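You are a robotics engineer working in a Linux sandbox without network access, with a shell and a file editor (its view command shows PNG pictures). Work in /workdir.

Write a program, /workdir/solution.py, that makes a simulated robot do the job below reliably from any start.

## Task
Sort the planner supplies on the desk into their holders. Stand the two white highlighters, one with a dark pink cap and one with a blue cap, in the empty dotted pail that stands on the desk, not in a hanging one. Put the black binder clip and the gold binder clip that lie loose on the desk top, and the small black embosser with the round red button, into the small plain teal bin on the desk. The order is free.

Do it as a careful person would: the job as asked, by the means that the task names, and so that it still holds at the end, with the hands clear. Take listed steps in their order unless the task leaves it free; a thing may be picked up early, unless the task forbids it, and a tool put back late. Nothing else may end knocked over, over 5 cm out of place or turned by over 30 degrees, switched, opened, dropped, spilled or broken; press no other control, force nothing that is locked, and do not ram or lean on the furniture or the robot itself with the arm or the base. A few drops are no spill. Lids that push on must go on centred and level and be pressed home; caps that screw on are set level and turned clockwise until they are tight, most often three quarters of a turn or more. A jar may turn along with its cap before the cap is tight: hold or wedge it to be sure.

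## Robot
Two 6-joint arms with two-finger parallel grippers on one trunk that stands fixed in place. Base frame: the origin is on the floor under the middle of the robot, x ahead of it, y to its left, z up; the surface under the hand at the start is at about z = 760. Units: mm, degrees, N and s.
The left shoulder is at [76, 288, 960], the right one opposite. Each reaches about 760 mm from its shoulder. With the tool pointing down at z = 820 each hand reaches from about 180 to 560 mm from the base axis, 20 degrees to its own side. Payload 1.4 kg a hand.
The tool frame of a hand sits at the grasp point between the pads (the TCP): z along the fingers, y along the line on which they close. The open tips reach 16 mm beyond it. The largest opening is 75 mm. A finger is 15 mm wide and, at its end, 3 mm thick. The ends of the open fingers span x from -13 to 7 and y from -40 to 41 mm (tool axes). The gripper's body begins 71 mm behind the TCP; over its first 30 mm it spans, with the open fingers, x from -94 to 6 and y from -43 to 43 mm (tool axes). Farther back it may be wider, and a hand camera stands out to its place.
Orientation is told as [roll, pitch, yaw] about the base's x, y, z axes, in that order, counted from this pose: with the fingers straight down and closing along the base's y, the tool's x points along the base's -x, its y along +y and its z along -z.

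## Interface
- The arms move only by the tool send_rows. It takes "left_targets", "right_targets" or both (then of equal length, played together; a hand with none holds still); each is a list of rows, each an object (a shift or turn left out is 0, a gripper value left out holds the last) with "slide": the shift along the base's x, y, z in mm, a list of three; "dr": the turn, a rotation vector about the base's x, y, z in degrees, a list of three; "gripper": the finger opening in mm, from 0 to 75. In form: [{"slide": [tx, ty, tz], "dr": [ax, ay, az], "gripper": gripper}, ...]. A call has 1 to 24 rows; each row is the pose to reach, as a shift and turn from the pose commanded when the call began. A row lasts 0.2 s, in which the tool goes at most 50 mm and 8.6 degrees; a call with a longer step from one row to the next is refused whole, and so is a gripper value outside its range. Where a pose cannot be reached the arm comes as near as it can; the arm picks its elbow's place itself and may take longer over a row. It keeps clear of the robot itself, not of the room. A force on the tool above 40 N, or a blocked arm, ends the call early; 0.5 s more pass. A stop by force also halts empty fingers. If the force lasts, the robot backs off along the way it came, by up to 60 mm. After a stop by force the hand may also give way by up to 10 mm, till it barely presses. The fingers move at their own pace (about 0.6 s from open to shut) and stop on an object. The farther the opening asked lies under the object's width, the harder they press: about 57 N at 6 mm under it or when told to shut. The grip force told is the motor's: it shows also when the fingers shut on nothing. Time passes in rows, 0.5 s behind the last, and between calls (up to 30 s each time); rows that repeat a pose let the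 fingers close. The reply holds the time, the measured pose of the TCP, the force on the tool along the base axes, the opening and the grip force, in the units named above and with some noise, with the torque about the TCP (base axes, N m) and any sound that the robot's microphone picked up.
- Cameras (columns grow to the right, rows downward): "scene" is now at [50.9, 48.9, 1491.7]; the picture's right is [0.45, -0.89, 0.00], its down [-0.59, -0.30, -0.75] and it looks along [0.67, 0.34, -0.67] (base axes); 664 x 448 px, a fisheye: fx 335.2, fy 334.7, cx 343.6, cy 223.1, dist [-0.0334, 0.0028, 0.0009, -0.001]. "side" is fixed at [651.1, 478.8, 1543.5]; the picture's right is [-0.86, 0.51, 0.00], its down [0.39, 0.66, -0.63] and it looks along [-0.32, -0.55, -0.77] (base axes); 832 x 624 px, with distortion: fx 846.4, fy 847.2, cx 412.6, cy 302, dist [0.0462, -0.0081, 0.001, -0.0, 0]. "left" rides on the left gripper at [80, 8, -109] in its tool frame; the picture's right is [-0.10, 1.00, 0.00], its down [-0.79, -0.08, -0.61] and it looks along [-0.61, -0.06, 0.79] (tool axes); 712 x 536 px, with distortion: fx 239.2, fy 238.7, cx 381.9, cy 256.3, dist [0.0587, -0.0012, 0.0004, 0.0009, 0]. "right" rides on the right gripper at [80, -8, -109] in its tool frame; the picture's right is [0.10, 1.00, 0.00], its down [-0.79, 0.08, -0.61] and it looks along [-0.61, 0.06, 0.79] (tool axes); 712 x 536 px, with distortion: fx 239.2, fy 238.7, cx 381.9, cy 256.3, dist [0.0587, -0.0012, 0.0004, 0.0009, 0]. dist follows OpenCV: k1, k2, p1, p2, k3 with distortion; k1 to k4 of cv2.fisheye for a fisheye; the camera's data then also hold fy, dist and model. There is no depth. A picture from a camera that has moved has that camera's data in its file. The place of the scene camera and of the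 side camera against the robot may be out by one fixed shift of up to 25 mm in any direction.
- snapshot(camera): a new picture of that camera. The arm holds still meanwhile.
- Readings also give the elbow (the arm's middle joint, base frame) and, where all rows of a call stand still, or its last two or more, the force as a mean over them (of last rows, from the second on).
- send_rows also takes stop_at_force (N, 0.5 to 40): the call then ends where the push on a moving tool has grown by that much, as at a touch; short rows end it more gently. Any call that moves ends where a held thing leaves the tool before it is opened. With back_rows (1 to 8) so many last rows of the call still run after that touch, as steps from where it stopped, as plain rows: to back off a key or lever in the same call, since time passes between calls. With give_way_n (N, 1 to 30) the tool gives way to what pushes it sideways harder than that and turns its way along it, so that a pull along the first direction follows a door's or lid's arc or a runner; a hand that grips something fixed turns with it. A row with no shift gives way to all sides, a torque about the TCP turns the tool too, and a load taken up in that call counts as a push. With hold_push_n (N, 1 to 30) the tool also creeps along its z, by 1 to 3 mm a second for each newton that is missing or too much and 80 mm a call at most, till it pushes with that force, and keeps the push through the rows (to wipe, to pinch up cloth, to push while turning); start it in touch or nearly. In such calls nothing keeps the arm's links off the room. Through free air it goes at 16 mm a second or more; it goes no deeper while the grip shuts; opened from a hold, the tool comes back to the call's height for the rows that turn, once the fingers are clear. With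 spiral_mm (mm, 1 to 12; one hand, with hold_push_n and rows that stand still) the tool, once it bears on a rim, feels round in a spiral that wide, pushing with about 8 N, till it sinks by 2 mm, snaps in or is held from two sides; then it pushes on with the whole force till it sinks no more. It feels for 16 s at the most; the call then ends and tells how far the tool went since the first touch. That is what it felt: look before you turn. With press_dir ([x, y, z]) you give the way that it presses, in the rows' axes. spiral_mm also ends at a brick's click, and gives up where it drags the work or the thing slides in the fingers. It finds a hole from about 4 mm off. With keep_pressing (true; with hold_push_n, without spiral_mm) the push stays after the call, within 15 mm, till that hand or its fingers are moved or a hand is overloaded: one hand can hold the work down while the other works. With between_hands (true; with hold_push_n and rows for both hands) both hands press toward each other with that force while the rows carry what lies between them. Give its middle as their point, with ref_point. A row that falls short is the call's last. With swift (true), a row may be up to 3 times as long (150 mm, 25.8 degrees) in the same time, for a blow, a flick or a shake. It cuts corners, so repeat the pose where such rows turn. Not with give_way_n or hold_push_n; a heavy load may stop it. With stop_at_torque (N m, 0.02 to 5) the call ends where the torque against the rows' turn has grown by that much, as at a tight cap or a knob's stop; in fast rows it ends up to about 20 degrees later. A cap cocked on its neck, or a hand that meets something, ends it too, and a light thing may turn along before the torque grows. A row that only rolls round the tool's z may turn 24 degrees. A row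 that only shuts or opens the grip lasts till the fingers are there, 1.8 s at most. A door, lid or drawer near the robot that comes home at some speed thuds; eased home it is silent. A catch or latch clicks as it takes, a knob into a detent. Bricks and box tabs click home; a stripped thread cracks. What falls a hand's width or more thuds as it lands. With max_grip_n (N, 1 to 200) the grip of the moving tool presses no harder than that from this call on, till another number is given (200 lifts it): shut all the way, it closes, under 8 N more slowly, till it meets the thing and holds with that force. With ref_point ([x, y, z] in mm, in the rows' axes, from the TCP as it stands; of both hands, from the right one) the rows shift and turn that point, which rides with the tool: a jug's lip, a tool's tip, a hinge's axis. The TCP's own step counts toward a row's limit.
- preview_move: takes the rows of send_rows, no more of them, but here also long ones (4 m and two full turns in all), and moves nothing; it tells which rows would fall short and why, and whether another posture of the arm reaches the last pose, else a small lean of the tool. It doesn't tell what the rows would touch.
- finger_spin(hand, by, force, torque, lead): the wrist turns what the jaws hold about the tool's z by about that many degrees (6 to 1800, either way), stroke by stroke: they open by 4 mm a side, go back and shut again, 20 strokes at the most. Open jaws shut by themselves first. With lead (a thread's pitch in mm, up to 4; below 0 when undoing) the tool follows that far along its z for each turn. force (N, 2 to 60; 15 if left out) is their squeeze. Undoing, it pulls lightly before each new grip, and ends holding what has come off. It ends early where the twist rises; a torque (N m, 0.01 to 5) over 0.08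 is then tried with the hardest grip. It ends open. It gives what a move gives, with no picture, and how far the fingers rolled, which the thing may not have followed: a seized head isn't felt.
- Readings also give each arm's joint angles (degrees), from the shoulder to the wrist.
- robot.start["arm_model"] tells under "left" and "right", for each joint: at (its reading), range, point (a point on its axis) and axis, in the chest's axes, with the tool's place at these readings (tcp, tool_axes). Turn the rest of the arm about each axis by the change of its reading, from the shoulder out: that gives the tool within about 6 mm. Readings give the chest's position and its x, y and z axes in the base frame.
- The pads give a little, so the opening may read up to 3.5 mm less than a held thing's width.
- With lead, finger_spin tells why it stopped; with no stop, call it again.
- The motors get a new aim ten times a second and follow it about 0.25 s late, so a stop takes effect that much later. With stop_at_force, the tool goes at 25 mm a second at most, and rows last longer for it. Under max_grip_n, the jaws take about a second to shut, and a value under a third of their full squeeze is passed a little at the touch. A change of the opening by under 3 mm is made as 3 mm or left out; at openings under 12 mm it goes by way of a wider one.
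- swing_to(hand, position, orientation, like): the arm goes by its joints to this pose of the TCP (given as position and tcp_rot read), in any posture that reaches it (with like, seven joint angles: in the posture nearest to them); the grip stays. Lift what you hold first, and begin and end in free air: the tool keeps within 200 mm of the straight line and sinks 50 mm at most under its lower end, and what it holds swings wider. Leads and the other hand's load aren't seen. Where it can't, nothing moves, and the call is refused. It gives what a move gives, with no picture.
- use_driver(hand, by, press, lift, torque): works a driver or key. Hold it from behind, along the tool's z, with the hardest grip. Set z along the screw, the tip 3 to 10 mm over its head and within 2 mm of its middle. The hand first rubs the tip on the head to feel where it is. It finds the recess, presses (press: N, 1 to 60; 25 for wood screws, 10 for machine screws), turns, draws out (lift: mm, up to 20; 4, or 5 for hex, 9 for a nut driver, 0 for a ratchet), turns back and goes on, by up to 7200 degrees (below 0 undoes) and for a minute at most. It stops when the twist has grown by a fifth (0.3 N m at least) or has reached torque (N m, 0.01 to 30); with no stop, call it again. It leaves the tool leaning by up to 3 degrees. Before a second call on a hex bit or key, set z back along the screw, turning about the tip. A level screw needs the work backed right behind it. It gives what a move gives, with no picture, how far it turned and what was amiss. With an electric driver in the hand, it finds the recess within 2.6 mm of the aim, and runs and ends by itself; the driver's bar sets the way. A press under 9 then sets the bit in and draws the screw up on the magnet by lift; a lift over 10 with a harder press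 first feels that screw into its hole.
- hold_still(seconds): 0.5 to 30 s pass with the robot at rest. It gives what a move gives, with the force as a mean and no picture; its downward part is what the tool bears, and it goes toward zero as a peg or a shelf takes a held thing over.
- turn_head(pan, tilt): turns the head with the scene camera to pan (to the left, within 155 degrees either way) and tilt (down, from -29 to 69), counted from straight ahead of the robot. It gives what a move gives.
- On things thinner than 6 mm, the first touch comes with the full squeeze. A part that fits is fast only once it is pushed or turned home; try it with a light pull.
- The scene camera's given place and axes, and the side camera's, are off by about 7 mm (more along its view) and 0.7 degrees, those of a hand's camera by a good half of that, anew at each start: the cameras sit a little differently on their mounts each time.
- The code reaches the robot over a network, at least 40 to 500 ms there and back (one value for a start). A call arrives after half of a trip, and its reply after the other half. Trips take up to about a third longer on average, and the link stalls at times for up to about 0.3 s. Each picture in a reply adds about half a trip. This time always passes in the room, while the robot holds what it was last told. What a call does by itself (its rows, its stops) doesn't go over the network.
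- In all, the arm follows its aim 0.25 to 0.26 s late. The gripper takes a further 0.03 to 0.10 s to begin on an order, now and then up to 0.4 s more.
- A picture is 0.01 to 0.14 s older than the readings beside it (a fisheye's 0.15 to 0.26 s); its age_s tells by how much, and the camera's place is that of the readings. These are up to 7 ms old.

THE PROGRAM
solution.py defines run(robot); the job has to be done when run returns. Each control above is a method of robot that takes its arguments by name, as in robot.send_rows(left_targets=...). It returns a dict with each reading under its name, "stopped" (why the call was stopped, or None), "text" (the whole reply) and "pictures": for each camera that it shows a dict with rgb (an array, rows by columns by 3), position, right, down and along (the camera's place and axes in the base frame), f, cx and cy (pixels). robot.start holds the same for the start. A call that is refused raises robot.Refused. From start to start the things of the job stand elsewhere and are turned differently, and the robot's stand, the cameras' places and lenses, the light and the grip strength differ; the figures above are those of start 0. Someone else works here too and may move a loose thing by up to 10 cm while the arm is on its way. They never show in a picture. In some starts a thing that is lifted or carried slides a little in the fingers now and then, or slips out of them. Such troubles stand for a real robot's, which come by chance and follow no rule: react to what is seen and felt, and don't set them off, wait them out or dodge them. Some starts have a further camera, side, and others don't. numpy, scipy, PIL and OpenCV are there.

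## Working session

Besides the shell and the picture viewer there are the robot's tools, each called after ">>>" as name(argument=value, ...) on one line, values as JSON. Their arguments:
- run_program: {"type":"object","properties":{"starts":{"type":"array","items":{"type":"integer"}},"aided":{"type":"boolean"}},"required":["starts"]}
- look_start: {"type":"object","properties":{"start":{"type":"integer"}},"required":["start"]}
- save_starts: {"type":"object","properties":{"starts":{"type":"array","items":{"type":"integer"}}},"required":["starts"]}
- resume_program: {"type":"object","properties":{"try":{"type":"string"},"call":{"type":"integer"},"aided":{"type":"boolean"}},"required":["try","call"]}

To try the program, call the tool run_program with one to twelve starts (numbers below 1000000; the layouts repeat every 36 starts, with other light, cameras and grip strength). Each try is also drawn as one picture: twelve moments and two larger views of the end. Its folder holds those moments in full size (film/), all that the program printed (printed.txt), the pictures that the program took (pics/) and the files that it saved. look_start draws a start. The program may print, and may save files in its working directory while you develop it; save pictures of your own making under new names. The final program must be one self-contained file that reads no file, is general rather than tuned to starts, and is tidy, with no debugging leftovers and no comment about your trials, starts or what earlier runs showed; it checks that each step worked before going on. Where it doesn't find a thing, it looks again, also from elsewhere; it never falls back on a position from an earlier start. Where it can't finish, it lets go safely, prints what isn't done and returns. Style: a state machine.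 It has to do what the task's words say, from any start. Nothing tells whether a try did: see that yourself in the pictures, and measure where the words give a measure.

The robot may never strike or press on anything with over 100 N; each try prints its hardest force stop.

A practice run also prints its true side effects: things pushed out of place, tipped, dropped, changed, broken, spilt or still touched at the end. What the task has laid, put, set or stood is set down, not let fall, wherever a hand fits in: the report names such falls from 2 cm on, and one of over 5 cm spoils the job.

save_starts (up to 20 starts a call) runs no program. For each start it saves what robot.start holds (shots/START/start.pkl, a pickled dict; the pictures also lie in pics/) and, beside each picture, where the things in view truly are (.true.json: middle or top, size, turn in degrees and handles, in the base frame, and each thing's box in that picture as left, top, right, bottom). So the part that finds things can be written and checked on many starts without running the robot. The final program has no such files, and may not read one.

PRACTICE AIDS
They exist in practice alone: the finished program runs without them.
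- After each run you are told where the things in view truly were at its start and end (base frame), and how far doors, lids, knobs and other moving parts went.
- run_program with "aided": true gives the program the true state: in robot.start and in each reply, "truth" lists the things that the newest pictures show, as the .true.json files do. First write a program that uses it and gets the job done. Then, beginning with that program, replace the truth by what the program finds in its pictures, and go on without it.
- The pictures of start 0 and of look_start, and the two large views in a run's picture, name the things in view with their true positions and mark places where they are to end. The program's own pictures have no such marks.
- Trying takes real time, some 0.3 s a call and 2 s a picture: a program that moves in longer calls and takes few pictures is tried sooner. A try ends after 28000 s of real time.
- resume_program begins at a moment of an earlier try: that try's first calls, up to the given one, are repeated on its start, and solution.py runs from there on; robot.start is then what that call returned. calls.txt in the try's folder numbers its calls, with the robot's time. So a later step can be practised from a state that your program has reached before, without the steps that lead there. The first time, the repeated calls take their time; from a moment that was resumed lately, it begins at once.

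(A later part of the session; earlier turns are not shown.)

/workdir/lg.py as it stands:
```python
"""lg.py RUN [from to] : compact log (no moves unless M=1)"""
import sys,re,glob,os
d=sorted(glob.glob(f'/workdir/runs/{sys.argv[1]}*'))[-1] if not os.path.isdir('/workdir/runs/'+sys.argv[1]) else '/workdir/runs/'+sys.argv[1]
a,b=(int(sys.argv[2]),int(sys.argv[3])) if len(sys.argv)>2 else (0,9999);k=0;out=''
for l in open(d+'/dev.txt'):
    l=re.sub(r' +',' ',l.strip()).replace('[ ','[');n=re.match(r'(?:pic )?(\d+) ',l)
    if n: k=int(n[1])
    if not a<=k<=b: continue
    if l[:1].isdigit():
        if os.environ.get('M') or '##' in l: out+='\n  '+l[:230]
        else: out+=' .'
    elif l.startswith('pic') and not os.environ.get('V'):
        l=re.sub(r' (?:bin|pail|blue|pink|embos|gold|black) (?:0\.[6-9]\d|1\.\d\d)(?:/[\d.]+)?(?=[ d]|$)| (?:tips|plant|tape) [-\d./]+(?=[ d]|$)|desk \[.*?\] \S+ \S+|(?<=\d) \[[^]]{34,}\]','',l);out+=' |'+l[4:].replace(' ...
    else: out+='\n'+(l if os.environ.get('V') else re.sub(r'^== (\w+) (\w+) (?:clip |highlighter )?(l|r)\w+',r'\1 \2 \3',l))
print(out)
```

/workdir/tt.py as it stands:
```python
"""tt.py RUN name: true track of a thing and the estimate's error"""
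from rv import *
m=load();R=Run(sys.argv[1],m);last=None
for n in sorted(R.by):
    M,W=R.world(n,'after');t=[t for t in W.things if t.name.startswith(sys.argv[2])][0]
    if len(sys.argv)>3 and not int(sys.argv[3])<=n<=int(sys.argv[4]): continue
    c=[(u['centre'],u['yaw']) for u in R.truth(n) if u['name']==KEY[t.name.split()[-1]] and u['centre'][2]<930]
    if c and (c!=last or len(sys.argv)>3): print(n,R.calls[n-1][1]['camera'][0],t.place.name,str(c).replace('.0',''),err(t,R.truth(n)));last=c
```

```bash
cd /workdir && grep -n -B12 -A4 'force on the tool passed' runs/018_start112/dev.txt | head -24 | sed -E 's/ +/ /g' | cut -c1-200; OMP_NUM_THREADS=1 python3 tt.py 018_start112 pail;  OMP_NUM_THREADS=1 python3 tt.py 018_start127 pail; OMP_NUM_THREADS=1 python3 tt.py 018_start127 emb; M=1 python3 lg.py 018_start127 148 226 | sed -E 's/ \[[-0-9. ]{20,}\]//g' | grep -v '^  1[5-9][0-9] . t[0-9]* n4' | cut -c1-190
```

```text
174-== LOWER blue highlighter left
175- pic 130 left: held:blue 0.37>0.39 [-0.1 -0.3 -0.2 0. -0.6 0.2]
176- pic 131 scene: bin 0.69/0.68 pail 1.01 pink 1.17 plant 1.07 cost 2.0 1.57 [ 2.02 -0.1 -0.07 4.18 29.36 9.74 -16.04 28.22]
177- 132 l t257 n4 at[ 504.1 -95.3 1034.6] lag[-0.5 2.5 4.2] F[-10 5 -3] g11.6 err[-3.7 0.2 10.2]
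178- 133 l t259 n4 at[ 507.6 -95.8 1026.9] lag[-0.9 2.2 6.8] F[-10 4 -2] g11.6 err[-0.3 -0.3 2.5]
179- 134 l t260 n5 at[512.6 -96. 994.9] lag[-2.2 -0.1 4.3] F[-4 2 0] g11.6 err[-1.5 -2.2 -2.6]
180- 135 l t262 n6 at[526.7 -91.7 950.4] lag[-0.2 -1.3 4.9] F[ 4 -2 2] g11.6 err[ 1.6 -1. 0.3]
181- pic 136 left: pail 0.50 pink 0.73 cost 1.57 1.72 [ 2.02 -0.1 -0.07 4.18 29.36 9.74 -16.04 28.22]
182- 137 l t265 n7 at[534. -87.2 903.8] lag[-1.1 -1.1 3.1] F[-7 2 1] g11.6 err[-1.3 0.4 -1.8]
183- 138 l t266 n4 at[539.1 -87. 888.2] lag[-0.6 -1.8 2.1] F[-10 3 1] g11.6 err[ 0. -0.4 -1.2]
184- pic 139 left: pail 0.69/0.28 pink 0.90(17) cost 1.72 6.98 [ 2.02 -0.1 -0.07 4.18 29.36 9.74 -16.04 28.22]
185- 140 l t268 n4 at[539.9 -86.4 896.2] lag[ 0.5 -2.1 9.2] F[-15 6 2] g11.6 err[ 0.7 -0. 6.7]
186: 141 l t269 n4 at[529.2 -83.5 881.2] lag[-9.9 0.7 -0.4] F[-14 5 -2] g11.6 ## stopped: stopped in row 1 (left hand): the force on the tool passed its limit at 40 N (the readings are from after the 
187:!! lower: stopped in row 1 (left hand): the force on the tool passed its limit at 40 N (the readings are from after the stop); the commanded pose is now the measured one
188-== RECOVER blue highlighter left
189- 142 l t270 n2 at[530.7 -84.1 882.5] lag[ 1.5 -0.6 1.4] F[-7 2 -2] g11.6
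190- 143 l t273 n12 at[ 511.2 -93. 1027.2] lag[4.6 2.1 4.7] F[-22 11 -8] g11.6 err[3.3 2.5 2.8]
191-== SIGHT blue highlighter left
6 l DESK [([550, -134, 845], 19)] [-0.2  6.1 -6.1]
145 l DESK [([544, -129, 845], 21)] [ 1.8 -1.6 -2.1]
167 l DESK [([545, -129, 845], 22)] [-1.   0.9 -3.1]
6 l DESK [([532, -48, 845], -64)] [13.8 -4.5 18.2]
108 r DESK [([528, -48, 845], -60)] [ 8.3  0.4 -3.8]
112 r DESK [([518, -52, 845], -56)] [18.   4.5 -7.8]
4 s DESK [([616, 62, 770], 13)] [15.5 -4.1 -0.5]
169 s DESK [([610, 41, 770], -17)] [-15.9 -22.4 -71.8]
201 s DESK [([608, 41, 770], 2)] [ -11.8  -23.2 -165.5]
224 r HAND [([595, 35, 837], 3)] [8.  3.5 1.9]
226 r HAND [([335, 209, 869], 19)] [7.3 0.7 2.2]
230 r HAND [([340, 213, 853], 21)] [6.2 2.3 0.6]
234 r HAND [([341, 207, 805], 20)] [4.3 2.5 1.4]
238 r HOLDER [([344, 210, 783], 32)] [ -2.6 -12.2  -7. ]

  148 l t291 n17 at[110.4 619.9 1029. ] lag[-1. -1.4 1.2] F[1 4 3] g75.0 |149S blue 0.00/0.32 pink 0.00/0.33 gold 0.00 black 0.00
CHOOSE black l emb 4.6 emb 17.3 emb 6.2 emb 19.2
APPROACH embosser l
  150 l t298 n14 at[510.9 407.1 1076.5] lag[-1.4 0.4 1.3] F[-2 2 -1] g47.0
  151 l t302 n14 at[609.2 45.5 882.8] lag[-3.6 1.5 3.7] F[-9 7 2] g47.0 |152L embos 0.80(12) cost 2.59 2.52
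  155 l t306 n5 at[614.6 54. 838.8] lag[1.4 -2.7 9.6] F[0 -1 2] g47.0 err[-0.2 -1. -0.4] |156L cost 2.52 2.58
  157 l t308 n5 at[617.6 61. 815.8] lag[1.1 -2.5 10.2] F[0 -1 3] g47.0 err[-0.7 0.5 0.6]
GRIP embosser l
  162 l t314 n2 at[618.8 61.6 807.1] lag[1.1 -1.8 4. ] F[0 -1 0] g33.6
LIFT embosser l
  163 l t318 n7 at[606.9 51.7 865.2] lag[-1.2 4.1 -9.8] F[1 0 -1] g0.0 ## stopped: stopped in row 7 (left hand): the held thing left the tool; the commanded pose is now the measured one; sto
!! lift: stopped in row 7 (left hand): the held thing left the tool; the commanded pose is now the measured one
RECOVER embosser l
  164 l t319 n2 at[606.9 51.8 865.2] lag[0. 0.1 0. ] F[1 0 -1] g0.0
!! recover: the embosser has slipped out of the fingers
RECOVER embosser l
  165 l t320 n2 at[606.7 51.8 865.1] lag[-0.2 0.1 -0.1] F[-2 1 -2] g48.3
CALIBRATE embosser l
SURVEY embosser l
  167 l t325 n14 at[495.3 397.4 1055.7] lag[0.1 -1.7 -0.7] F[4 0 1] g48.3
  168 l t328 n14 at[111.6 623.3 1033.8] lag[2.7 3. 2.5] F[2 2 2] g48.3 |169S inside:embos 0.18 embos 0.00/1.05 blue 0.00/0.32 pink 0.00/0.33 gold 0.00 black 0.00
CHOOSE embosser l emb 73.7 emb 124.7 emb 60.5 emb 3.8 emb 70.5 emb 158.0 emb 81.4 emb 86.7
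APPROACH embosser l
  170 l t339 n14 at[497.2 424.5 1025.4] lag[-1.8 1.6 1.5] F[-4 -1 -1] g33.4
  171 l t343 n14 at[589.4 31. 892.9] lag[-3.4 -2.3 2.7] F[-12 4 0] g33.4 |172L embos 0.35/1.22 |173S cost 2.52 2.53
  176 l t349 n5 at[594.4 29.1 848.3] lag[1.4 -1.6 9.1] F[-10 3 2] g33.4 err[-0.9 -0.3 -0.8] |177L pail 0.85(15) embos 0.27/0.85
  178 l t351 n5 at[592.6 33.7 870.2] lag[-1.6 2.3 -10.9] F[0 0 -2] g33.4 err[-2.2 3.7 -20.2]
CHOOSE embosser l emb 6.0 emb 31.5 emb 5.2 emb 17.8 emb* 3.4 emb* 31.8 emb* 3.4 emb* 15.0
APPROACH embosser r
  179 l t361 n14 at[494. 423.2 1014.7] lag[0.7 -2.4 0.4] F[4 0 1] g33.4
  180 l t364 n14 at[112.6 622.7 1034.8] lag[1.8 -0.3 0.4] F[1 3 2] g33.4
  181 r t368 n15 at[539.6 -350.1 1051.8] lag[-1.7 -1. 2.7] F[-8 -2 -4] g46.4
  182 r t372 n15 at[592.2 41. 885.4] lag[-2.3 2.6 6.2] F[-10 -10 1] g46.4 |183R embos 1.08(59)
CHOOSE embosser r emb 5.2 emb 28.2 emb 5.1 emb 15.3 emb* 3.0 emb* 22.1 emb* 2.2 emb* 8.9
APPROACH embosser r
  184 r t381 n8 at[602.3 39.4 883.7] lag[-3.6 -1.4 3.1] F[-6 -5 -1] g51.4 |185R cost 2.17 2.08
  187 r t384 n5 at[608.2 40. 836.5] lag[-1.1 0.9 6.5] F[-10 -8 1] g51.4 err[-1.8 -0.9 -2.9] |188R cost 2.08 2.14
GRIP embosser r
  194 r t392 n2 at[616.1 41.2 805.5] lag[-0.5 0.1 6. ] F[-3 -3 2] g34.4
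LIFT embosser r
  195 r t394 n7 at[603.3 35.9 857.8] lag[-2.3 -4.2 -17. ] F[-7 -7 -2] g10.1 ## stopped: stopped in row 7 (right hand): the held thing left the tool; the commanded pose is now the measured on
!! lift: stopped in row 7 (right hand): the held thing left the tool; the commanded pose is now the measured one
RECOVER embosser r
  196 r t396 n2 at[604.3 35.6 859.7] lag[0.9 -0.3 1.9] F[-4 -5 0] g0.0
!! recover: the embosser has slipped out of the fingers
RECOVER embosser r
  197 r t397 n2 at[604.4 35.9 860. ] lag[1. 0. 2.2] F[1 2 1] g51.2
CALIBRATE embosser r
SURVEY embosser r
  199 r t402 n15 at[546.8 -354.9 1022.2] lag[4.9 1.2 -3.5] F[7 0 3] g51.2
  200 r t406 n15 at[140.2 -612.2 1012.1] lag[1.7 2.5 0.3] F[2 -3 4] g51.2 |201S inside:embos 0.13 embos 0.00/1.05 blue 0.00/0.33 pink 0.00/0.33 gold 0.00 black 0.00
CHOOSE embosser r emb 87.5 emb 127.4 emb 63.5 emb 7.2 emb 90.2 emb 152.8 emb 73.3 emb 75.3 emb* 84.4 emb* 124.8 emb* 60.6 emb* 2.4 emb* 88.5 emb* 149.1 emb* 70.9 emb* 73.8
APPROACH embosser l
  202 l t422 n14 at[499.1 443.1 1012.3] lag[1.7 1.6 -0.9] F[-4 -2 -2] g33.4
  203 l t425 n14 at[587. 40.3 889.4] lag[-1.5 1.7 0.5] F[-6 2 1] g33.4 |204L embos 0.35/1.09
CHOOSE embosser l emb 4.5 emb 22.7 emb 4.0 emb 25.7
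APPROACH embosser r
  205 l t432 n14 at[492.4 426.7 988.3] lag[1.2 -3.7 -4.5] F[5 1 1] g33.4
  206 l t436 n14 at[114.9 623.7 1036.3] lag[3.4 2.1 4. ] F[2 0 -2] g33.4
  207 r t440 n15 at[533.9 -409.2 1020.6] lag[-0.7 0.2 0.5] F[-7 0 -2] g51.2
  208 r t443 n15 at[605.1 46.1 887.1] lag[0.3 1. 5.7] F[-8 -7 -1] g51.2 |209R tips 0.62(68) embos 0.99(14) cost 2.05 1.82
  210 r t445 n4 at[602.6 43.1 882.6] lag[1.1 1.5 7.1] F[-5 -4 0] g51.2 err[0.8 0.4 1.4]
  211 r t446 n4 at[603.9 44.2 869.1] lag[0.8 2.9 9.9] F[-2 -3 2] g51.2 err[-0.5 1.3 2.7]
  212 r t448 n5 at[608.4 42.3 839.9] lag[0.8 2.3 9.3] F[-1 0 2] g51.2 err[-0.4 -1. -0.6] |213R plant 0.66/0.45(12) cost 1.82 1.84
  214 r t450 n4 at[612.7 43.7 817.3] lag[1.1 2.6 10.7] F[-4 -4 3] g51.2 err[0.1 0.1 1.3]
  215 r t451 n4 at[612.4 42.6 803. ] lag[-0.4 1.6 6.5] F[-9 -7 2] g51.2 err[-1.7 -1.2 -4.2]
  216 r t453 n4 at[615.2 45. 807. ] lag[0.7 2.8 6.4] F[-2 -2 2] g51.2 err[1.1 1.2 -0.2]
  217 r t454 n4 at[613.7 43.4 803.7] lag[0.4 2.5 3. ] F[-2 -1 0] g51.2 err[-0.4 -0.4 -3.5] |218R cost 1.84 1.84
  219 r t456 n4 at[613.2 42.6 800. ] lag[-0.3 1.3 -4.2] F[0 0 -2] g51.2 err[-0.8 -1.2 -7.2]
  220 r t457 n4 at[612.7 42.2 800.5] lag[-1.4 -0.2 -11. ] F[-1 -1 -2] g51.2 err[-1.3 -1.6 -6.7]
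  221 r t458 n4 at[612.9 43.4 805.7] lag[-2.2 -0.5 -12.5] F[5 3 -4] g51.2 err[-1.1 -0.4 -1.5]
GRIP embosser r
  222 r t460 n2 at[613.2 42.5 805.9] lag[-1.9 -1.4 -12.3] F[4 3 0] g34.4
LIFT embosser r
  223 r t462 n7 at[599.7 39.3 872.1] lag[-2.7 -3.7 -21.3] F[0 0 -3] g34.2 err[-2.2 -3.4 -9.1] |224R held:embos 0.74>0.77
CARRY embosser r cost 1.72
  225 r t467 n17 at[347. 208.3 907.6] lag[-0.9 -2.8 -12.1] F[3 6 0] g34.2
LOWER embosser r |226R held:embos 0.90>0.91 pail 0.98(20) cost 1.72 1.7
```

```bash
cd /workdir && cp -r src src_v5 && wc -l src/*.py && ls runs 2>/dev/null | tail -5; ls
```

```text
  272 src/p1_geometry.py
  164 src/p2_things.py
  210 src/p3_vision.py
  295 src/p4_world.py
  271 src/p5_plan.py
  465 src/p6_job.py
 1677 total
018_start127
018_start128
018_start131
018_start138
018_start139
a.txt
base.py
base2.py
build.py
cal1.py
cal2.py
cal3.py
col.py
crop.py
dev.py
devtail.py
droptail.py
droptail2.py
ed.py
err.py
ev.py
geo.py
kin.py
lag.py
lay.py
lg.py
mont.py
ov1.py
ov2.py
p_a.txt
p_b.txt
ph.py
pics
resumetail.py
runs
rv.py
sfm.py
shape1.pkl
shape1.py
shots
solution.py
src
src_v1
src_v2
src_v3
src_v4
src_v5
start0
t1.py
t10.py
t11.py
t12.py
t13.py
t14.py
t15.py
t16.py
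t17.py
t2.py
t3.py
t4.py
t5.py
t6.py
t7.py
t8.py
t9.py
tmp.py
tmp2.py
tt.py
v
zoom.py
```

```bash
cd /workdir && cat src/p6_job.py
```

```text
# ---------------------------------------------------------------------------- moving

class Setback(Exception):
    """A step did not go as planned."""


class Arm:
    """One arm: its readings, what it holds, and moves in terms of the tool's true pose."""

    def __init__(self, robot, name, side):
        self.robot, self.name, self.reading = robot, name, robot.start
        self.commanded = self.read_pose()
        camera = told_pose(robot.start["pictures"][name])
        self.model = ArmModel(side, inverse(self.commanded) @ camera)
        self.load = None

    def read_pose(self):
        roll, pitch, yaw = np.radians(self.reading[f"{self.name}_tcp_rot"])
        place = shift(self.reading[f"{self.name}_position"])
        return place @ turn(Z, yaw) @ turn(Y, pitch) @ turn(X, roll) @ DOWN

    def joints(self):
        return self.model.solve(self.read_pose())[0]

    def lead(self):
        """How far the command is ahead of the soft joints."""
        return self.model.solve(self.commanded)[0] - self.joints()

    def tool(self):
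        return self.model.true_chain(self.joints(), self.model.errors)[-1]

    def gap(self):
        return self.reading[f"{self.name}_finger_gap"]

    def riders(self, gap=None):
        """Balls that fill the hand, when it opens to gap, and its load, in the tool frame."""
        load = [carry_balls(self.load.held, self.load.shape.balls)] if self.load else []
        return [hand_balls(max(self.gap(), gap or 0)), *load]

    def send(self, poses, gap=None, **options):
        rows = [{"slide": step[:3].tolist(), "dr": np.degrees(step[3:]).tolist()}
                for step in twist_between(self.commanded, poses)]
        if gap is not None:
            rows[0]["gripper"] = float(min(gap, 75))
        try:
            self.reading = self.robot.send_rows(**{f"{self.name}_targets": rows}, **options)
        except self.robot.Refused as refusal:
            raise Setback(f"a move was refused: {refusal}") from refusal
        self.commanded = poses[-1]
        TRACE("sent", None, self, len(rows))
        if self.reading["stopped"] or "out of reach" in self.reading["text"]:
            self.commanded = self.read_pose()
            raise Setback(self.reading["stopped"] or f"the {self.name} arm fell short")
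        if self.load and self.gap() < 5:
            lost, self.load = self.load, None
            lost.place, lost.pose = Place.UNKNOWN, self.tool() @ lost.held
            raise Setback(f"the {lost.name} has slipped out of the fingers")

    def follow(self, way, pace, gap=None):
        """Goes along a list of joints at up to pace mm a row, easing in and out of each call."""
        tools = self.model.chain(way)[-1]
        rows = np.r_[0, np.cumsum(apart(tools[:-1], tools[1:], pace, 7.5 * DEG) + 1e-6)]
        calls = int(np.ceil(rows[-1] / 22))
        speeds = np.r_[0.3, 0.7, np.ones(int(excess(np.ceil(rows[-1] / calls), 2))), 0.7, 0.3]
        for call in range(calls):
            stations = (call + speeds.cumsum() / speeds.sum()) * rows[-1] / calls
            joints = np.array([np.interp(stations, rows, column) for column in way.T]).T
            self.send(self.model.chain(joints)[-1], gap)

    def glide(self, target, pace=12):
        """Moves the tool straight to a pose, with the command kept as far ahead as it is."""
        twists = np.linspace(0, 1, 12)[:, None] * twist_between(self.tool(), target)
        self.follow(self.model.joints_for(nudged(self.tool(), twists))[0] + self.lead(), pace)
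        TRACE("glide", None, self, target)

    def blocked(self):
        """Whether the tool stays farther above or beside its command than friction explains."""
        lag = origin(self.read_pose() - self.commanded)
        return lag[2] > 11 or length(lag[:2]) > 7.5

    def settle(self, target, tolerance):
        for _ in range(3):
            if apart(self.tool(), target, tolerance, 3 * DEG) > 1 and not self.blocked():
                self.glide(target)

    def set_fingers(self, gap, **options):
        self.send(np.array([self.commanded] * 2), gap, **options)


# ---------------------------------------------------------------------------- the job

State = enum.Enum("State", "ORIENT CALIBRATE SURVEY CHOOSE SEARCH MAKE_ROOM APPROACH GRIP LIFT "
                           "SIGHT CARRY LOWER RELEASE VERIFY RECOVER FINISH DONE")

HEAD_TILT = 58
CALIBRATION_STANCES = [(0, 10 * DEG, 380), (-70 * DEG, 15 * DEG, 300), (0, 60 * DEG, 330),
                       (70 * DEG, 15 * DEG, 300)]
LOOKING_STANCES = [(0, 0, 270), (70 * DEG, 20 * DEG, 270), (-70 * DEG, 20 * DEG, 270)]
MOST_TRIES, MOST_SETBACKS, MOST_STEPS = 7, 20, 300


class Job:
    """The state machine: each state is a method that does one step and names the next state."""

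    def __init__(self, robot):
        self.robot, self.head = robot, HeadModel()
        self.arms = [Arm(robot, "left", 1), Arm(robot, "right", -1)]
        self.world = World([self.head] + [arm.model for arm in self.arms])
        self.supplies = [*self.world.clips, self.world.embosser, *self.world.pens]
        self.tries, self.searches, self.setbacks = Counter(), Counter(), 0
        self.views_to_take = [(arm, stance) for arm in self.arms for stance in CALIBRATION_STANCES]
        self.stances = deque(LOOKING_STANCES)
        self.arm, self.thing = self.arms[0], None
        self.plan = self.next_plan = self.way_out = self.aside = None
        self.pail_moved = False

    def run(self):
        state, steps = State.ORIENT, 0
        while state is not State.DONE:
            LOG("\n==", state.name, self.thing and self.thing.name, self.arm.name)
            try:
                state = getattr(self, state.name.lower())()
            except Setback as setback:
                print(f"{state.name.lower()}: {setback}")
                self.setbacks += 1
                state = State.RECOVER
            steps += 1
            if state is not State.DONE and (self.setbacks > MOST_SETBACKS or steps > MOST_STEPS):
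                state = State.FINISH

    # ------------------------------------------------------------------------ means

    def view_from(self, arm=None):
        """Takes a picture with an arm's camera or the head's, and notes what it shows in hand."""
        name, model = (arm.name, arm.model) if arm else ("scene", self.head)
        picture = Picture(self.robot.snapshot(camera=name)["pictures"][name], model)
        bodies = [each.model.body(each.joints(), hand_balls(each.gap())) for each in self.arms]
        view = self.world.open_view(picture, np.vstack(bodies))
        TRACE("view", None, self, view)
        if arm and arm.load and self.way_out is None:
            find_in_fingers(view, arm.load)
        elif arm and not arm.load and arm.gap() > 25:
            self.world.find_fingertips(picture, arm.gap())
        if self.arm.load:
            self.arm.load.pose = self.arm.tool() @ self.arm.load.held
            view = view.without(self.arm.load.hulls())
        return view

    def look(self, arm=None):
        return self.world.observe(self.view_from(arm))

    def travel(self, arm, goal, gap=None):
        """Takes an arm through free air to these joints, once the other arm is out of the way."""
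        if goal is not arm.model.parked:
            self.park(*(other for other in self.arms if other is not arm))
        for _ in range(3):
            way, cut = plan_way(self.world, arm.model, arm.riders(gap), arm.joints(), goal)
            if cut == 0:
                lead = np.outer(np.linspace(1, 0, len(way)), arm.lead())
                return arm.follow(way + lead, 28 if arm.load else 42, gap)
        raise Setback(f"no free way for the {arm.name} arm")

    def park(self, *arms):
        for arm in arms:
            if abs(arm.joints() - arm.model.parked).max() > 6 * DEG:
                self.travel(arm, arm.model.parked)

    def face(self, arm, spot, stance):
        """Points an arm's camera at a spot and looks; tells which things it shows on the desk."""
        gap = None if arm.load else 75
        self.travel(arm, plan_view(self.world, arm.model, arm.riders(gap), spot, stance), gap)
        return self.look(arm)

    def nearest_arm(self, spot):
        return min(self.arms, key=lambda arm: length(spot - arm.model.foot))

    def go_to_hover(self, gap=None):
        self.travel(self.arm, self.arm.model.joints_for(self.plan.stroke.hover)[0], gap)

    def aim(self, watched, leeway=0.0):
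        """Looks at the watched thing and updates the plan; tells whether the plan still fits."""
        seen = self.look(self.arm).get(watched, True)
        if not seen:
            from_head = self.look()[watched]
            if not from_head and False in (seen, from_head):
                raise Setback(f"the {watched.name} is not where it was")
        old, choices = self.plan, self.plan.choices
        self.plan = choices.plan(old.values)
        if apart(self.plan.stroke.end, old.stroke.end, 20 if leeway else 12, 20 * DEG) > 1:
            return False
        if leeway:
            self.plan = choices.best(old.values, leeway)
        LOG(" cost", round(old.cost, 2), round(self.plan.cost, 2), self.plan.values)
        return self.plan.cost < max(old.cost + 4, 2 * COMFORTABLE)

    def station(self, share):
        hover, end, _ = self.plan.stroke
        return nudged(hover, share * twist_between(hover, end))

    def close_in(self, watched):
        """Goes down the stroke in stages, aiming anew at each; backs out if the plan is void."""
        arm = self.arm
        if self.aim(watched, leeway=0.06):
            arm.settle(self.station(0), 8)
            self.way_out = self.station(0)
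            arm.glide(self.station(0.2))
            arm.glide(self.station(0.55))
            if not arm.blocked() and self.aim(watched):
                arm.settle(self.station(0.55), 5)
                arm.glide(self.station(0.88))
                arm.settle(self.station(1), 1.6)
                if self.aim(watched):
                    arm.settle(self.station(1), 3)
                    if length(origin(arm.tool() - self.station(1))) < (28 if arm.load else 8):
                        return True
        self.back_out()
        return False

    def back_out(self):
        if self.way_out is not None:
            self.arm.glide(self.way_out, 16)
            self.way_out = None

    def stop_on_desk(self):
        """A plan to lay the load down on a free part of the desk."""
        return SetDown(self.world, self.arm.model, self.arm.load, None).best()

    def best_errand(self, thing, holder, surcharge):
        """The best way to take a thing to a holder or, with none, to another place on the desk."""
        errands = []
        for pickup in pickups(self.world, [arm.model for arm in self.arms], thing):
            set_down = SetDown(self.world, pickup.model, thing, holder)
            cost, first, second = plan_errand(pickup, set_down)
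            LOG(f" {thing.name[:3]}{'' if holder else '*'}", round(float(cost), 1))
            errands.append(Errand(cost + surcharge, pickup.plan(first),
                                  Plan(cost, None, set_down, second)))
        return min(errands, key=BY_COST)

    def take_on(self, pickup):
        self.plan, self.thing = pickup, pickup.choices.thing
        self.arm = next(arm for arm in self.arms if arm.model is pickup.choices.model)
        self.tries[self.thing] += 1

    def pail_in_way_of(self, pickup):
        """Whether a pickup calls for setting the pail aside; if so, that is taken on."""
        world, models = self.world, [arm.model for arm in self.arms]
        if pickup.cost < 2 * COMFORTABLE or self.pail_moved or world.contents(world.pail):
            return False
        eased, self.aside = plan_room(world, models, pickup.choices.thing)
        by_handle = plan_pickup(world, models, world.pail)
        LOG(" room", round(float(eased), 1), self.aside, round(float(by_handle.cost), 1))
        if eased + by_handle.cost + 4 + self.tries[world.pail] > min(pickup.cost, TOLERABLE):
            return False
        self.take_on(by_handle)
        return True

    # ------------------------------------------------------------------------ states

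    def orient(self):
        """Parks the arms, finds the desk and turns the head to it."""
        self.park(*self.arms)
        for pan in (0, -35, 35):
            self.robot.turn_head(pan=pan, tilt=HEAD_TILT)
            view = self.view_from()
            self.world.find_desk(view)
            if self.world.desk is not None:
                facing = np.degrees(bearing(origin(self.world.desk @ shift([200, -120, 0]))))
                if abs(facing - pan) > 15:
                    self.robot.turn_head(pan=float(facing), tilt=HEAD_TILT)
                    view = self.view_from()
                self.world.observe(view)
                return State.CALIBRATE
        print("The desk was not found.")
        return State.FINISH

    def calibrate(self):
        """Looks at the things from several postures of each arm, which shows the arms' errors."""
        if not self.views_to_take:
            return State.SURVEY
        arm, stance = self.views_to_take.pop(0)
        spot = origin(self.world.desk @ shift([170, -130 + 0.25 * arm.model.foot[1], 0]))
        self.face(arm, spot, stance)
        return State.CALIBRATE

    def survey(self):
        """Looks over the whole desk with the arms out of the way, also for things put away."""
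        self.park(*self.arms)
        view = self.view_from()
        for thing, seen in self.world.observe(view).items():
            if thing.place is Place.HOLDER:
                self.world.locate(view, thing)
            elif seen is False and thing in self.world.on_desk(*self.world.bystanders):
                thing.place = Place.UNKNOWN
        self.world.find_desk(view)
        return State.CHOOSE

    def choose(self):
        """Picks the next thing and plans its errand, if need be with a stop on the desk."""
        due = [thing for thing in self.supplies
               if thing.place is not Place.HOLDER and self.tries[thing] < MOST_TRIES]
        for thing in [self.world.bin, self.world.pail, *due]:
            if thing.missing() and self.searches[thing] < 2:
                self.thing = thing
                return State.SEARCH
        ready = [thing for thing in due if thing.place is thing.holder.place is Place.DESK]
        if not ready:
            return State.FINISH
        errands = []
        for thing in ready:
            out_of_turn = 10 if thing is self.world.embosser and thing is not ready[0] else 0
            errands.append(self.best_errand(thing, thing.holder, out_of_turn))
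            if errands[-1].cost > COMFORTABLE:
                errands.append(self.best_errand(thing, None, out_of_turn + 2.5))
            if errands[-1].cost < (TOLERABLE if self.pail_moved else COMFORTABLE):
                break
            if self.pail_in_way_of(min(errands[-2:], key=BY_COST).pickup):
                return State.MAKE_ROOM
        cost, pickup, self.next_plan = min(errands, key=BY_COST)
        self.take_on(pickup)
        return State.APPROACH if cost < TOLERABLE else State.SEARCH

    def search(self):
        """Looks for a thing from close by, first where it was last and in its holder."""
        thing = self.thing
        spots = carry(self.world.desk, grid([90, 300], [-380, -130, 120], 0))
        if self.tries[thing]:
            spots = [xyz(*origin(thing.pose)[:2], DESK_Z), origin(thing.holder.pose), *spots]
        self.searches[thing] += 1
        for spot in spots:
            self.face(self.nearest_arm(spot), spot, LOOKING_STANCES[self.searches[thing] - 1])
            if not thing.missing():
                self.searches[thing] = 0
                break
        return State.CHOOSE

    def make_room(self):
        """Lifts the pail by its handle and sets it down a little aside."""
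        arm, pail = self.arm, self.world.pail
        self.go_to_hover(self.plan.stroke.gap)
        if self.close_in(pail):
            self.pail_moved, start = True, arm.tool()
            arm.set_fingers(0, max_grip_n=self.plan.choices.pinch.force)
            for offset in (14 * Z, 14 * Z + self.aside, self.aside):
                arm.settle(shift(offset) @ start, 2)
            arm.set_fingers(self.plan.stroke.gap)
            self.world.put(pail, shift(self.aside) @ pail.pose)
            self.way_out = shift(self.aside) @ self.way_out
            self.back_out()
        return State.SURVEY

    def approach(self):
        self.go_to_hover(self.plan.stroke.gap)
        return State.GRIP if self.close_in(self.thing) else State.CHOOSE

    def grip(self):
        arm, thing, pinch = self.arm, self.thing, self.plan.choices.pinch
        arm.set_fingers(0, max_grip_n=pinch.force)
        held = inverse(arm.tool()) @ thing.pose
        if not 0.55 < arm.gap() / pinch_width(pinch, held) < 1.4:
            thing.place = Place.UNKNOWN
            raise Setback(f"the fingers missed the {thing.name}")
        thing.held = shift(-carry(held, pinch.corners)[:, 1].mean() * Y) @ held
        arm.load, thing.place = thing, Place.HAND
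        return State.LIFT

    def lift(self):
        self.back_out()
        self.look(self.arm)
        return State.SIGHT if self.next_plan.choices.holder is self.world.pail else State.CARRY

    def sight(self):
        """Makes sure of the holder's place, and its handle's, before the hand is too near."""
        holder, seen = self.thing.holder, False
        for stance in self.stances:
            seen = self.face(self.arm, origin(holder.pose) + 40 * Z, stance)[holder] or seen
            if seen and (holder.shape.wires is None or holder.turn_votes[0] > DECISIVE):
                break
        if not seen:
            holder.place = Place.UNKNOWN
        return State.CARRY

    def carry(self):
        """Plans the set-down for the way the thing really sits in the fingers, and goes there."""
        self.plan = self.next_plan = self.next_plan.choices.best(self.next_plan.values)
        if self.tries[self.thing] > MOST_TRIES or self.thing.holder.place is Place.UNKNOWN:
            self.plan = self.stop_on_desk()
        elif self.plan.cost > COMFORTABLE:
            stop = self.stop_on_desk()
            if stop.cost + COMFORTABLE + self.tries[self.thing] < self.plan.cost:
                self.plan = stop
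        LOG(" cost", round(self.plan.cost, 2), self.plan.values)
        self.go_to_hover()
        return State.LOWER

    def lower(self):
        if self.close_in(self.plan.choices.holder):
            return State.RELEASE
        self.tries[self.thing] += 0.5
        self.stances.rotate()
        return State.SIGHT

    def release(self):
        arm, thing = self.arm, self.thing
        pose, holder, width = arm.tool() @ thing.held, self.plan.choices.holder, arm.gap()
        arm.set_fingers(width + LET_GO)
        if arm.gap() < width + LET_GO / 2:
            arm.set_fingers(0)
            raise Setback("the fingers have no room to open")
        self.world.put(thing, footing(pose) @ thing.rest.pose)
        if holder:
            thing.place = Place.RELEASED
        arm.load = None
        self.back_out()
        return State.VERIFY if holder else State.SURVEY

    def verify(self):
        """Looks into the holder until the thing shows there, or on the desk beside it."""
        spot = origin(self.thing.holder.pose) + 40 * Z
        for arm, stance in zip([self.arm, self.nearest_arm(spot)], LOOKING_STANCES):
            if self.thing.missing():
                self.face(arm, spot, stance)
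        return State.SURVEY

    def recover(self):
        """Gets the hand clear after a setback, and goes on with or without its load."""
        arm = self.arm
        if arm.load:
            arm.set_fingers(0)
        elif self.way_out is not None:
            arm.set_fingers(self.plan.stroke.gap)
        try:
            self.back_out()
        finally:
            self.way_out = None
        if arm.load:
            self.tries[arm.load] += 1
            return State.SIGHT
        return State.ORIENT if self.world.desk is None else State.CALIBRATE

    def finish(self):
        """Leaves the hands empty and clear, and tells what is not done."""
        try:
            if self.arm.load:
                self.back_out()
                self.plan = self.stop_on_desk()
                self.go_to_hover()
                self.way_out = self.plan.stroke.hover
                self.arm.settle(self.plan.stroke.end, 3)
                self.release()
            self.back_out()
            self.park(*self.arms)
        except Setback as setback:
            print(f"The hands could not be cleared: {setback}")
        for thing in self.supplies:
            if thing.place is Place.HOLDER and thing.holder.place is Place.DESK:
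                print(f"Done: the {thing.name} is in the {thing.holder.name}.")
            elif thing.place in (Place.HOLDER, Place.RELEASED):
                print(f"Not seen: the {thing.name} was put in the {thing.holder.name}.")
            else:
                print(f"Not done: the {thing.name} is not in the {thing.holder.name}.")
        return State.DONE


def run(robot):
    Job(robot).run()
```

```bash
cd /workdir && cat src/p4_world.py
```

```text
# ---------------------------------------------------------------------------- what is known

# How far a search may nudge a pose, as twists.
ON_DESK = np.array([4, 4, 0.1, 0.1 * DEG, 0.1 * DEG, 15 * DEG])
NEARBY = np.array([2, 2, 2, 0.5 * DEG, 0.5 * DEG, 4 * DEG])
IN_FINGERS = np.array([5, 1, 5, 1.5 * DEG, 6 * DEG, 1.5 * DEG])
IN_HOLDER = np.array([1.5, 1.5, 0.5, 1.5 * DEG, 1.5 * DEG, 8 * DEG])

# Scores that rule a thing out or confirm it where it is expected, or make it out anywhere.
MISSING, CONFIRMED, RECOGNISED = 0.3, 0.45, 0.7
DECISIVE = 0.6  # the votes that settle which way the pail's handle stands
BALL = 1.15 * globe(8)
FAR = 70.0


class World:
    """The places of the desk and the things, and the robot's errors, in one Kalman filter."""

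    def __init__(self, models):
        self.bin, self.pail = Thing("bin", BIN), Thing("pail", PAIL)
        self.embosser = Thing("embosser", embosser(), self.bin)
        self.pens = [Thing(f"{colour} highlighter", highlighter(colour), self.pail)
                     for colour in ("blue", "pink")]
        self.clips = [Thing("gold clip", binder_clip("gold"), self.bin),
                      Thing("black clip", binder_clip("dark"), self.bin)]
        self.bystanders = [Thing("plant", PLANT), Thing("tape", TAPE)]
        self.things = [self.bin, self.pail, *self.pens, self.embosser, *self.bystanders,
                       *self.clips]
        self.models = models
        members = models + self.things
        ends = np.cumsum([len(member.spread) for member in members])
        self.slots = {member: slice(end - len(member.spread), end)
                      for member, end in zip(members, ends)}
        self.covariance = np.diag(np.concatenate([member.spread for member in members]) ** 2)
        self.desk = None
        self.desk_colours = {}

    def on_desk(self, *left_out):
        return [thing for thing in self.things
                if thing.place is Place.DESK and thing not in left_out]

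    def contents(self, holder):
        return [thing for thing in self.things
                if thing.place is Place.HOLDER and thing.holder is holder]

    def fixtures(self):
        return ([(self.desk, solid) for solid in FURNITURE.values() if self.desk is not None]
                + [(np.eye(4), solid) for solid in ROBOT_STAND])

    def obstacles(self, *left_out):
        """Each solid that the arms have to avoid, with its pose."""
        things = self.on_desk() + self.contents(self.pail) + self.contents(self.bin)
        return self.fixtures() + solids_of([thing for thing in things if thing not in left_out])

    def loosen(self, member, spread):
        slot = self.slots[member]
        self.covariance[slot, slot] += np.diag(spread**2)

    def put(self, thing, pose):
        """Takes a thing to lie on the desk at about this pose, forgetting where it was."""
        for inside in self.contents(thing):
            inside.pose = shift(origin(pose) - origin(thing.pose)) @ inside.pose
        turns = heading_of(inverse(thing.pose) @ pose) / (2 * np.pi) * thing.shape.turns
        still_valid = 1 if length(origin(pose) - origin(thing.pose)) < 15 else 0.05
        thing.turn_votes = still_valid * np.roll(thing.turn_votes, -round(turns))
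        thing.place, thing.pose = Place.DESK, pose
        thing.rest = max(thing.shape.rests, key=lambda rest: rest.pose[2, :3] @ pose[2, :3])
        self.covariance[self.slots[thing]] = self.covariance[:, self.slots[thing]] = 0
        self.loosen(thing, thing.spread)

    def appearances(self, view, thing, steps):
        """Where a thing (None: the tool) seems to be, were the estimates off by these steps."""
        model = view.picture.model
        carrier, mount = model.frames(view.picture.told, model.errors + steps[:, self.slots[model]])
        poses = carrier if thing is None else nudged(thing.pose, steps[:, self.slots[thing]])
        return view.camera @ inverse(carrier @ mount) @ poses

    def absorb(self, view, thing, sighting):
        """Corrects all estimates by a sighting, unless it contradicts them."""
        size = len(self.covariance)
        step, probes = np.zeros(size), 1e-5 * np.eye(size + 1, size, -1)
        noise = (25 if thing in self.bystanders else 1) * np.eye(6)
        for _ in range(2):
            twists = twist_between(sighting.pose, self.appearances(view, thing, step + probes))
            slopes = sighting.slopes @ (twists[1:] - twists[0]).T / 1e-5
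            news = sighting.misses - sighting.slopes @ twists[0] + slopes @ step
            trust = inverse(slopes @ self.covariance @ slopes.T + noise)
            gain = self.covariance @ slopes.T @ trust
            step = gain @ news
        TRACE("chi", thing, news @ trust @ news)
        if news @ trust @ news > 35:
            return False
        kept = np.eye(size) - gain @ slopes
        self.covariance = kept @ self.covariance @ kept.T + gain @ noise @ gain.T
        for model in self.models:
            model.errors = model.errors + step[self.slots[model]]
        for other in self.on_desk():
            other.pose = nudged(other.pose, step[self.slots[other]])
        return True

    def expected(self, view, thing, shape):
        """The best match of a thing among the poses that the estimates leave open."""
        steps = DICE.multivariate_normal(np.zeros(len(self.covariance)), self.covariance, 400,
                                         check_valid="ignore", method="eigh")
        steps *= np.linspace(0, 2, len(steps))[:, None]
        return view.find(shape, self.appearances(view, thing, steps), NEARBY)

    def anywhere(self, view, thing):
        """The best match of a thing on the free part of the worktop."""
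        taken = self.fixtures() + [(other.pose, other.shape.solids[0]._replace(wall=0))
                                   for other in self.on_desk(thing, *self.pens, *self.clips)]

        def possible(poses):
            clear = clearances(balls(origin(poses) + 10 * Z, 0)[:, None], taken).min(0) > 12
            if thing in self.clips:
                clear &= view.stands_out(thing.shape.parts[0], poses)
            return poses[clear & view.looks_down_on(origin(poses))]

        spots = xyz(DICE.uniform(*WORKTOP.x, 80000), DICE.uniform(*WORKTOP.y, 80000), 0)
        spots = carry(self.desk, spots[edge_margin(spots) > -5])
        poses = shift(spots) @ turn(Z, DICE.uniform(0, 2 * np.pi, len(spots)))
        rests = [thing.rest] if thing.held is None else thing.shape.rests
        candidates = [possible(view.likely(thing.shape, poses @ rest.pose)) for rest in rests]
        sighting = max((view.find(thing.shape, each, ON_DESK) for each in candidates), key=BY_SCORE)
        return sighting if sighting.score > 0 and len(possible(sighting.pose[None])) else NOTHING

    def locate(self, view, thing):
        """Looks for a thing where it was, then all over; whether it is seen, None if unclear."""
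        view.camera = view.picture.camera()
        view = view.without([hull for other in self.on_desk(thing) for hull in other.hulls()])
        near, far, plain_sight = NOTHING, NOTHING, True
        middle = thing.hulls()[0].mean(0, keepdims=True)
        if thing.place is Place.DESK:
            shares = view.shares_shown(thing.shape, thing.pose)
            if shares.mean() < 0.3:
                return None
            plain_sight = shares[0] > 0.5 and view.looks_down_on(origin(thing.pose))
            self.loosen(thing, thing.drift)
            near = self.expected(view, thing, thing.shape)
        if plain_sight and (near.score < RECOGNISED or not upright(thing.pose)):
            far = self.anywhere(view, thing)
        elif plain_sight and thing in self.clips:
            turned = thing.pose @ turn(Z, np.linspace(-90, 90, 30) * DEG)
            far = view.find(thing.shape, turned, ON_DESK / 2)
        TRACE("score", thing, near, far)
        rival = CONFIRMED if thing.place is Place.HOLDER else near.score
        if (far.score > max(RECOGNISED, 0.5 * rival + 0.6, rival + 0.1)
                and view.shares_shown(thing.shape, far.pose).min() > 0.5):
            self.put(thing, far.pose)
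            return self.absorb(view, thing, far)
        if near.score < CONFIRMED:
            lit = sample(view.picture.colours["dark"], view.project(middle))[0] < 0.5
            return False if plain_sight and lit and near.score < MISSING else None
        if self.absorb(view, thing, near):
            return True
        if near.score < RECOGNISED:
            return None
        self.put(thing, thing.pose)
        return self.absorb(view, thing, near)

    def find_desk(self, view):
        """Fits the desk's front edge to where its bright top borders on the dark floor."""
        points = np.linspace(DESK_EDGE[:-1], DESK_EDGE[1:], 30)

        def pose(values):
            return shift(xyz(values[..., 0], values[..., 1], DESK_Z)) @ turn(Z, values[..., 2])

        def cost(values):
            total = 0
            for width in (4, 12, 30):
                sides = np.array([carry(pose(values), (points + way * INWARD).reshape(-1, 3))
                                  for way in (width, -width)])
                inner, outer = sample(view.picture.shade, view.project(sides))
                steps = ramp(inner - outer, 0.1, 0.6) * ramp(inner, -0.9, -0.5)
                total = total + ((0.3 - steps) * view.shows(sides).all(0)).mean(1)
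            return total

        if self.desk is None:
            guesses, leeway = xyz(300, 0, np.linspace(-1, 1, 21)), [200, 350, 0.12]
        else:
            guesses, leeway = [xyz(*origin(self.desk)[:2], heading_of(self.desk))], [40, 40, 0.1]
        fits = [cheapest(cost, np.c_[each - leeway, each + leeway], 3000, 14) for each in guesses]
        values, least = min(fits, key=lambda fit: fit[1])
        LOG("desk", values[:2], round(values[2] / DEG, 1), round(least, 2))
        if least < -0.6:
            self.desk = pose(values)

    def find_wires(self, view, thing):
        """Turns a thing so that its wires lie where the pictures so far show thin lines."""
        angles = np.linspace(0, 2 * np.pi, thing.shape.turns, endpoint=False)
        poses = thing.pose @ turn(Z, angles)
        wires = carry(poses[:, None], thing.shape.wires)
        thing.turn_votes += view.wire_scores(wires).mean(1)
        TRACE("handle", thing, view.wire_scores(wires).mean(1))
        best = (thing.turn_votes + 0.002 * np.cos(angles)).argmax()
        thing.pose, thing.turn_votes = poses[best], np.roll(thing.turn_votes, -best)

    def find_fingertips(self, picture, gap):
        """Learns how the camera sits on the hand from where it shows the fingertips."""
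        roots = carry(picture.frames()[0], grid([-20, 7], [-70, 70], [-13, -50]))
        view = View(picture, picture.camera()).without([roots])
        sighting = self.expected(view, None, fingertips(gap))
        TRACE("score", None, sighting, NOTHING)
        if sighting.score > CONFIRMED:
            self.absorb(view, None, sighting)

    def find_in_holder(self, view, thing):
        """Looks for a thing through the opening of its holder."""
        view = view.without([hull for mate in self.contents(thing.holder) for hull in mate.hulls()])
        hull, shape, count = thing.holder.hulls()[0], thing.shape, 10000
        opening = view.mask - view.without([hull[hull[:, 2] > hull[:, 2].mean()]]).mask
        view = View(view.picture, view.camera, view.without([hull]).mask | opening)
        spin = turn(Z, DICE.uniform(0, 2 * np.pi, count))
        if thing in self.pens:
            shape = shape._replace(parts=[shape.parts[0], shape.parts[1]._replace(colour="pale")])
            foot = DICE.uniform([-27, -27, HOLDER_FLOOR], [27, 27, HOLDER_FLOOR], (count, 3))
            poses = (spin @ shift(foot) @ tipped(unit(PAIL_REST - foot)) @ shift(67.5 * Z)
                     @ turn(Y, DICE.choice([-90, 90], count) * DEG) @ shift(-6.5 * Z))
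        else:
            spots = DICE.uniform([-36, -28, HOLDER_FLOOR], [36, 28, 12], (count, 3))
            lean = turn(DICE.normal(0, 10 * DEG, (count, 3)))
            poses = shift(spots) @ spin @ lean @ thing.rest.pose
        sighting = view.find(shape, view.likely(shape, thing.holder.pose @ poses), IN_HOLDER)
        TRACE("inside", thing, sighting)
        if sighting.score > (CONFIRMED if thing.place is Place.RELEASED else RECOGNISED):
            thing.place, thing.pose = Place.HOLDER, sighting.pose

    def open_view(self, picture, robot_balls):
        """A view of the picture with the robot masked out and the colours set by the desk's."""
        hulls = [row[:3] + (row[3] + 0.8) * BALL for row in robot_balls]
        hulls += [grid([0, ROBOT_PLATE.x[1]], [y, y + 82], ROBOT_PLATE.z[1])
                  for y in np.arange(*ROBOT_PLATE.y, 82)]
        view = View(picture, picture.camera()).without(hulls)
        if self.desk is None:
            spots = grid(np.linspace(350, 550, 20), np.linspace(-250, 200, 20), DESK_Z)
        else:
            spots = carry(self.desk, grid(np.linspace(20, 370, 25), np.linspace(-360, 160, 30), 0))
        bare = view.without([hull for thing in self.on_desk() for hull in thing.hulls()])
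        spots = spots[bare.shows(spots)]
        if len(spots) > 12:
            columns, rows = view.project(spots).astype(int).T
            self.desk_colours[picture.model] = np.median(picture.rgb[rows, columns], 0) + 1
        picture.balance(self.desk_colours.get(picture.model, picture.rgb.mean((0, 1)) + 1))
        self.loosen(picture.model, picture.model.drift)
        return view

    def observe(self, view):
        """Updates the things; maps each to whether it is seen on the desk, None if unclear."""
        seen = dict.fromkeys(self.things)
        for thing in self.things:
            if thing.missing() and thing.held is not None and seen[thing.holder]:
                self.find_in_holder(view, thing)
            if thing.missing() or thing.place is Place.DESK:
                seen[thing] = self.locate(view, thing)
        view.camera = view.picture.camera()
        for thing in self.things:
            if seen[thing] and thing.shape.turns > 1:
                self.find_wires(view, thing)
        return seen


def find_in_fingers(view, thing):
    """Updates how a thing sits in the hand whose camera gave this view, if it has clearly slid."""
    view = View(view.picture, view.picture.frames()[1], view.mask)

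    def slid(amounts):
        return nudged(np.eye(4), amounts * IN_FINGERS) @ thing.held

    def cost(amounts):
        return 0.12 * length(amounts) - view.score(thing.shape, slid(amounts))

    seeds = np.linspace(0, 2, 500)[:, None] * DICE.normal(size=(500, 6))
    amounts, least = cheapest(cost, [(-5, 5)] * 6, 0, 5, [seeds])
    TRACE("held", thing, Sighting(slid(amounts), -least, 0, 0), -cost(seeds[:1])[0])
    if -least > RECOGNISED:
        thing.held = slid(amounts)


def solids_of(things):
    return [(thing.pose, solid) for thing in things for solid in thing.shape.solids]


def clearances(rows, obstacles):
    """For each (pose, solid), how near the nearest of these balls comes to it, FAR at most."""
    flat = np.ascontiguousarray(rows.reshape(-1, 4).T, np.float32)
    lows, highs = flat[:3] - flat[3], flat[:3] + flat[3]
    result = np.full((len(obstacles), flat.shape[1] // rows.shape[-2]), FAR)
    for nearest, (pose, solid) in zip(result, obstacles):
        box = carry(pose, grid(*solid[:3])).astype(np.float32)[..., None]
        close = np.flatnonzero(((highs > box.min(0) - FAR) & (lows < box.max(0) + FAR)).all(0))
        local = (flat[:3, close].T - origin(pose)) @ pose[:3, :3]
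        np.minimum.at(nearest, close // rows.shape[-2], solid.distance(local) - flat[3, close])
    return result.reshape((len(obstacles),) + rows.shape[:-2])
```

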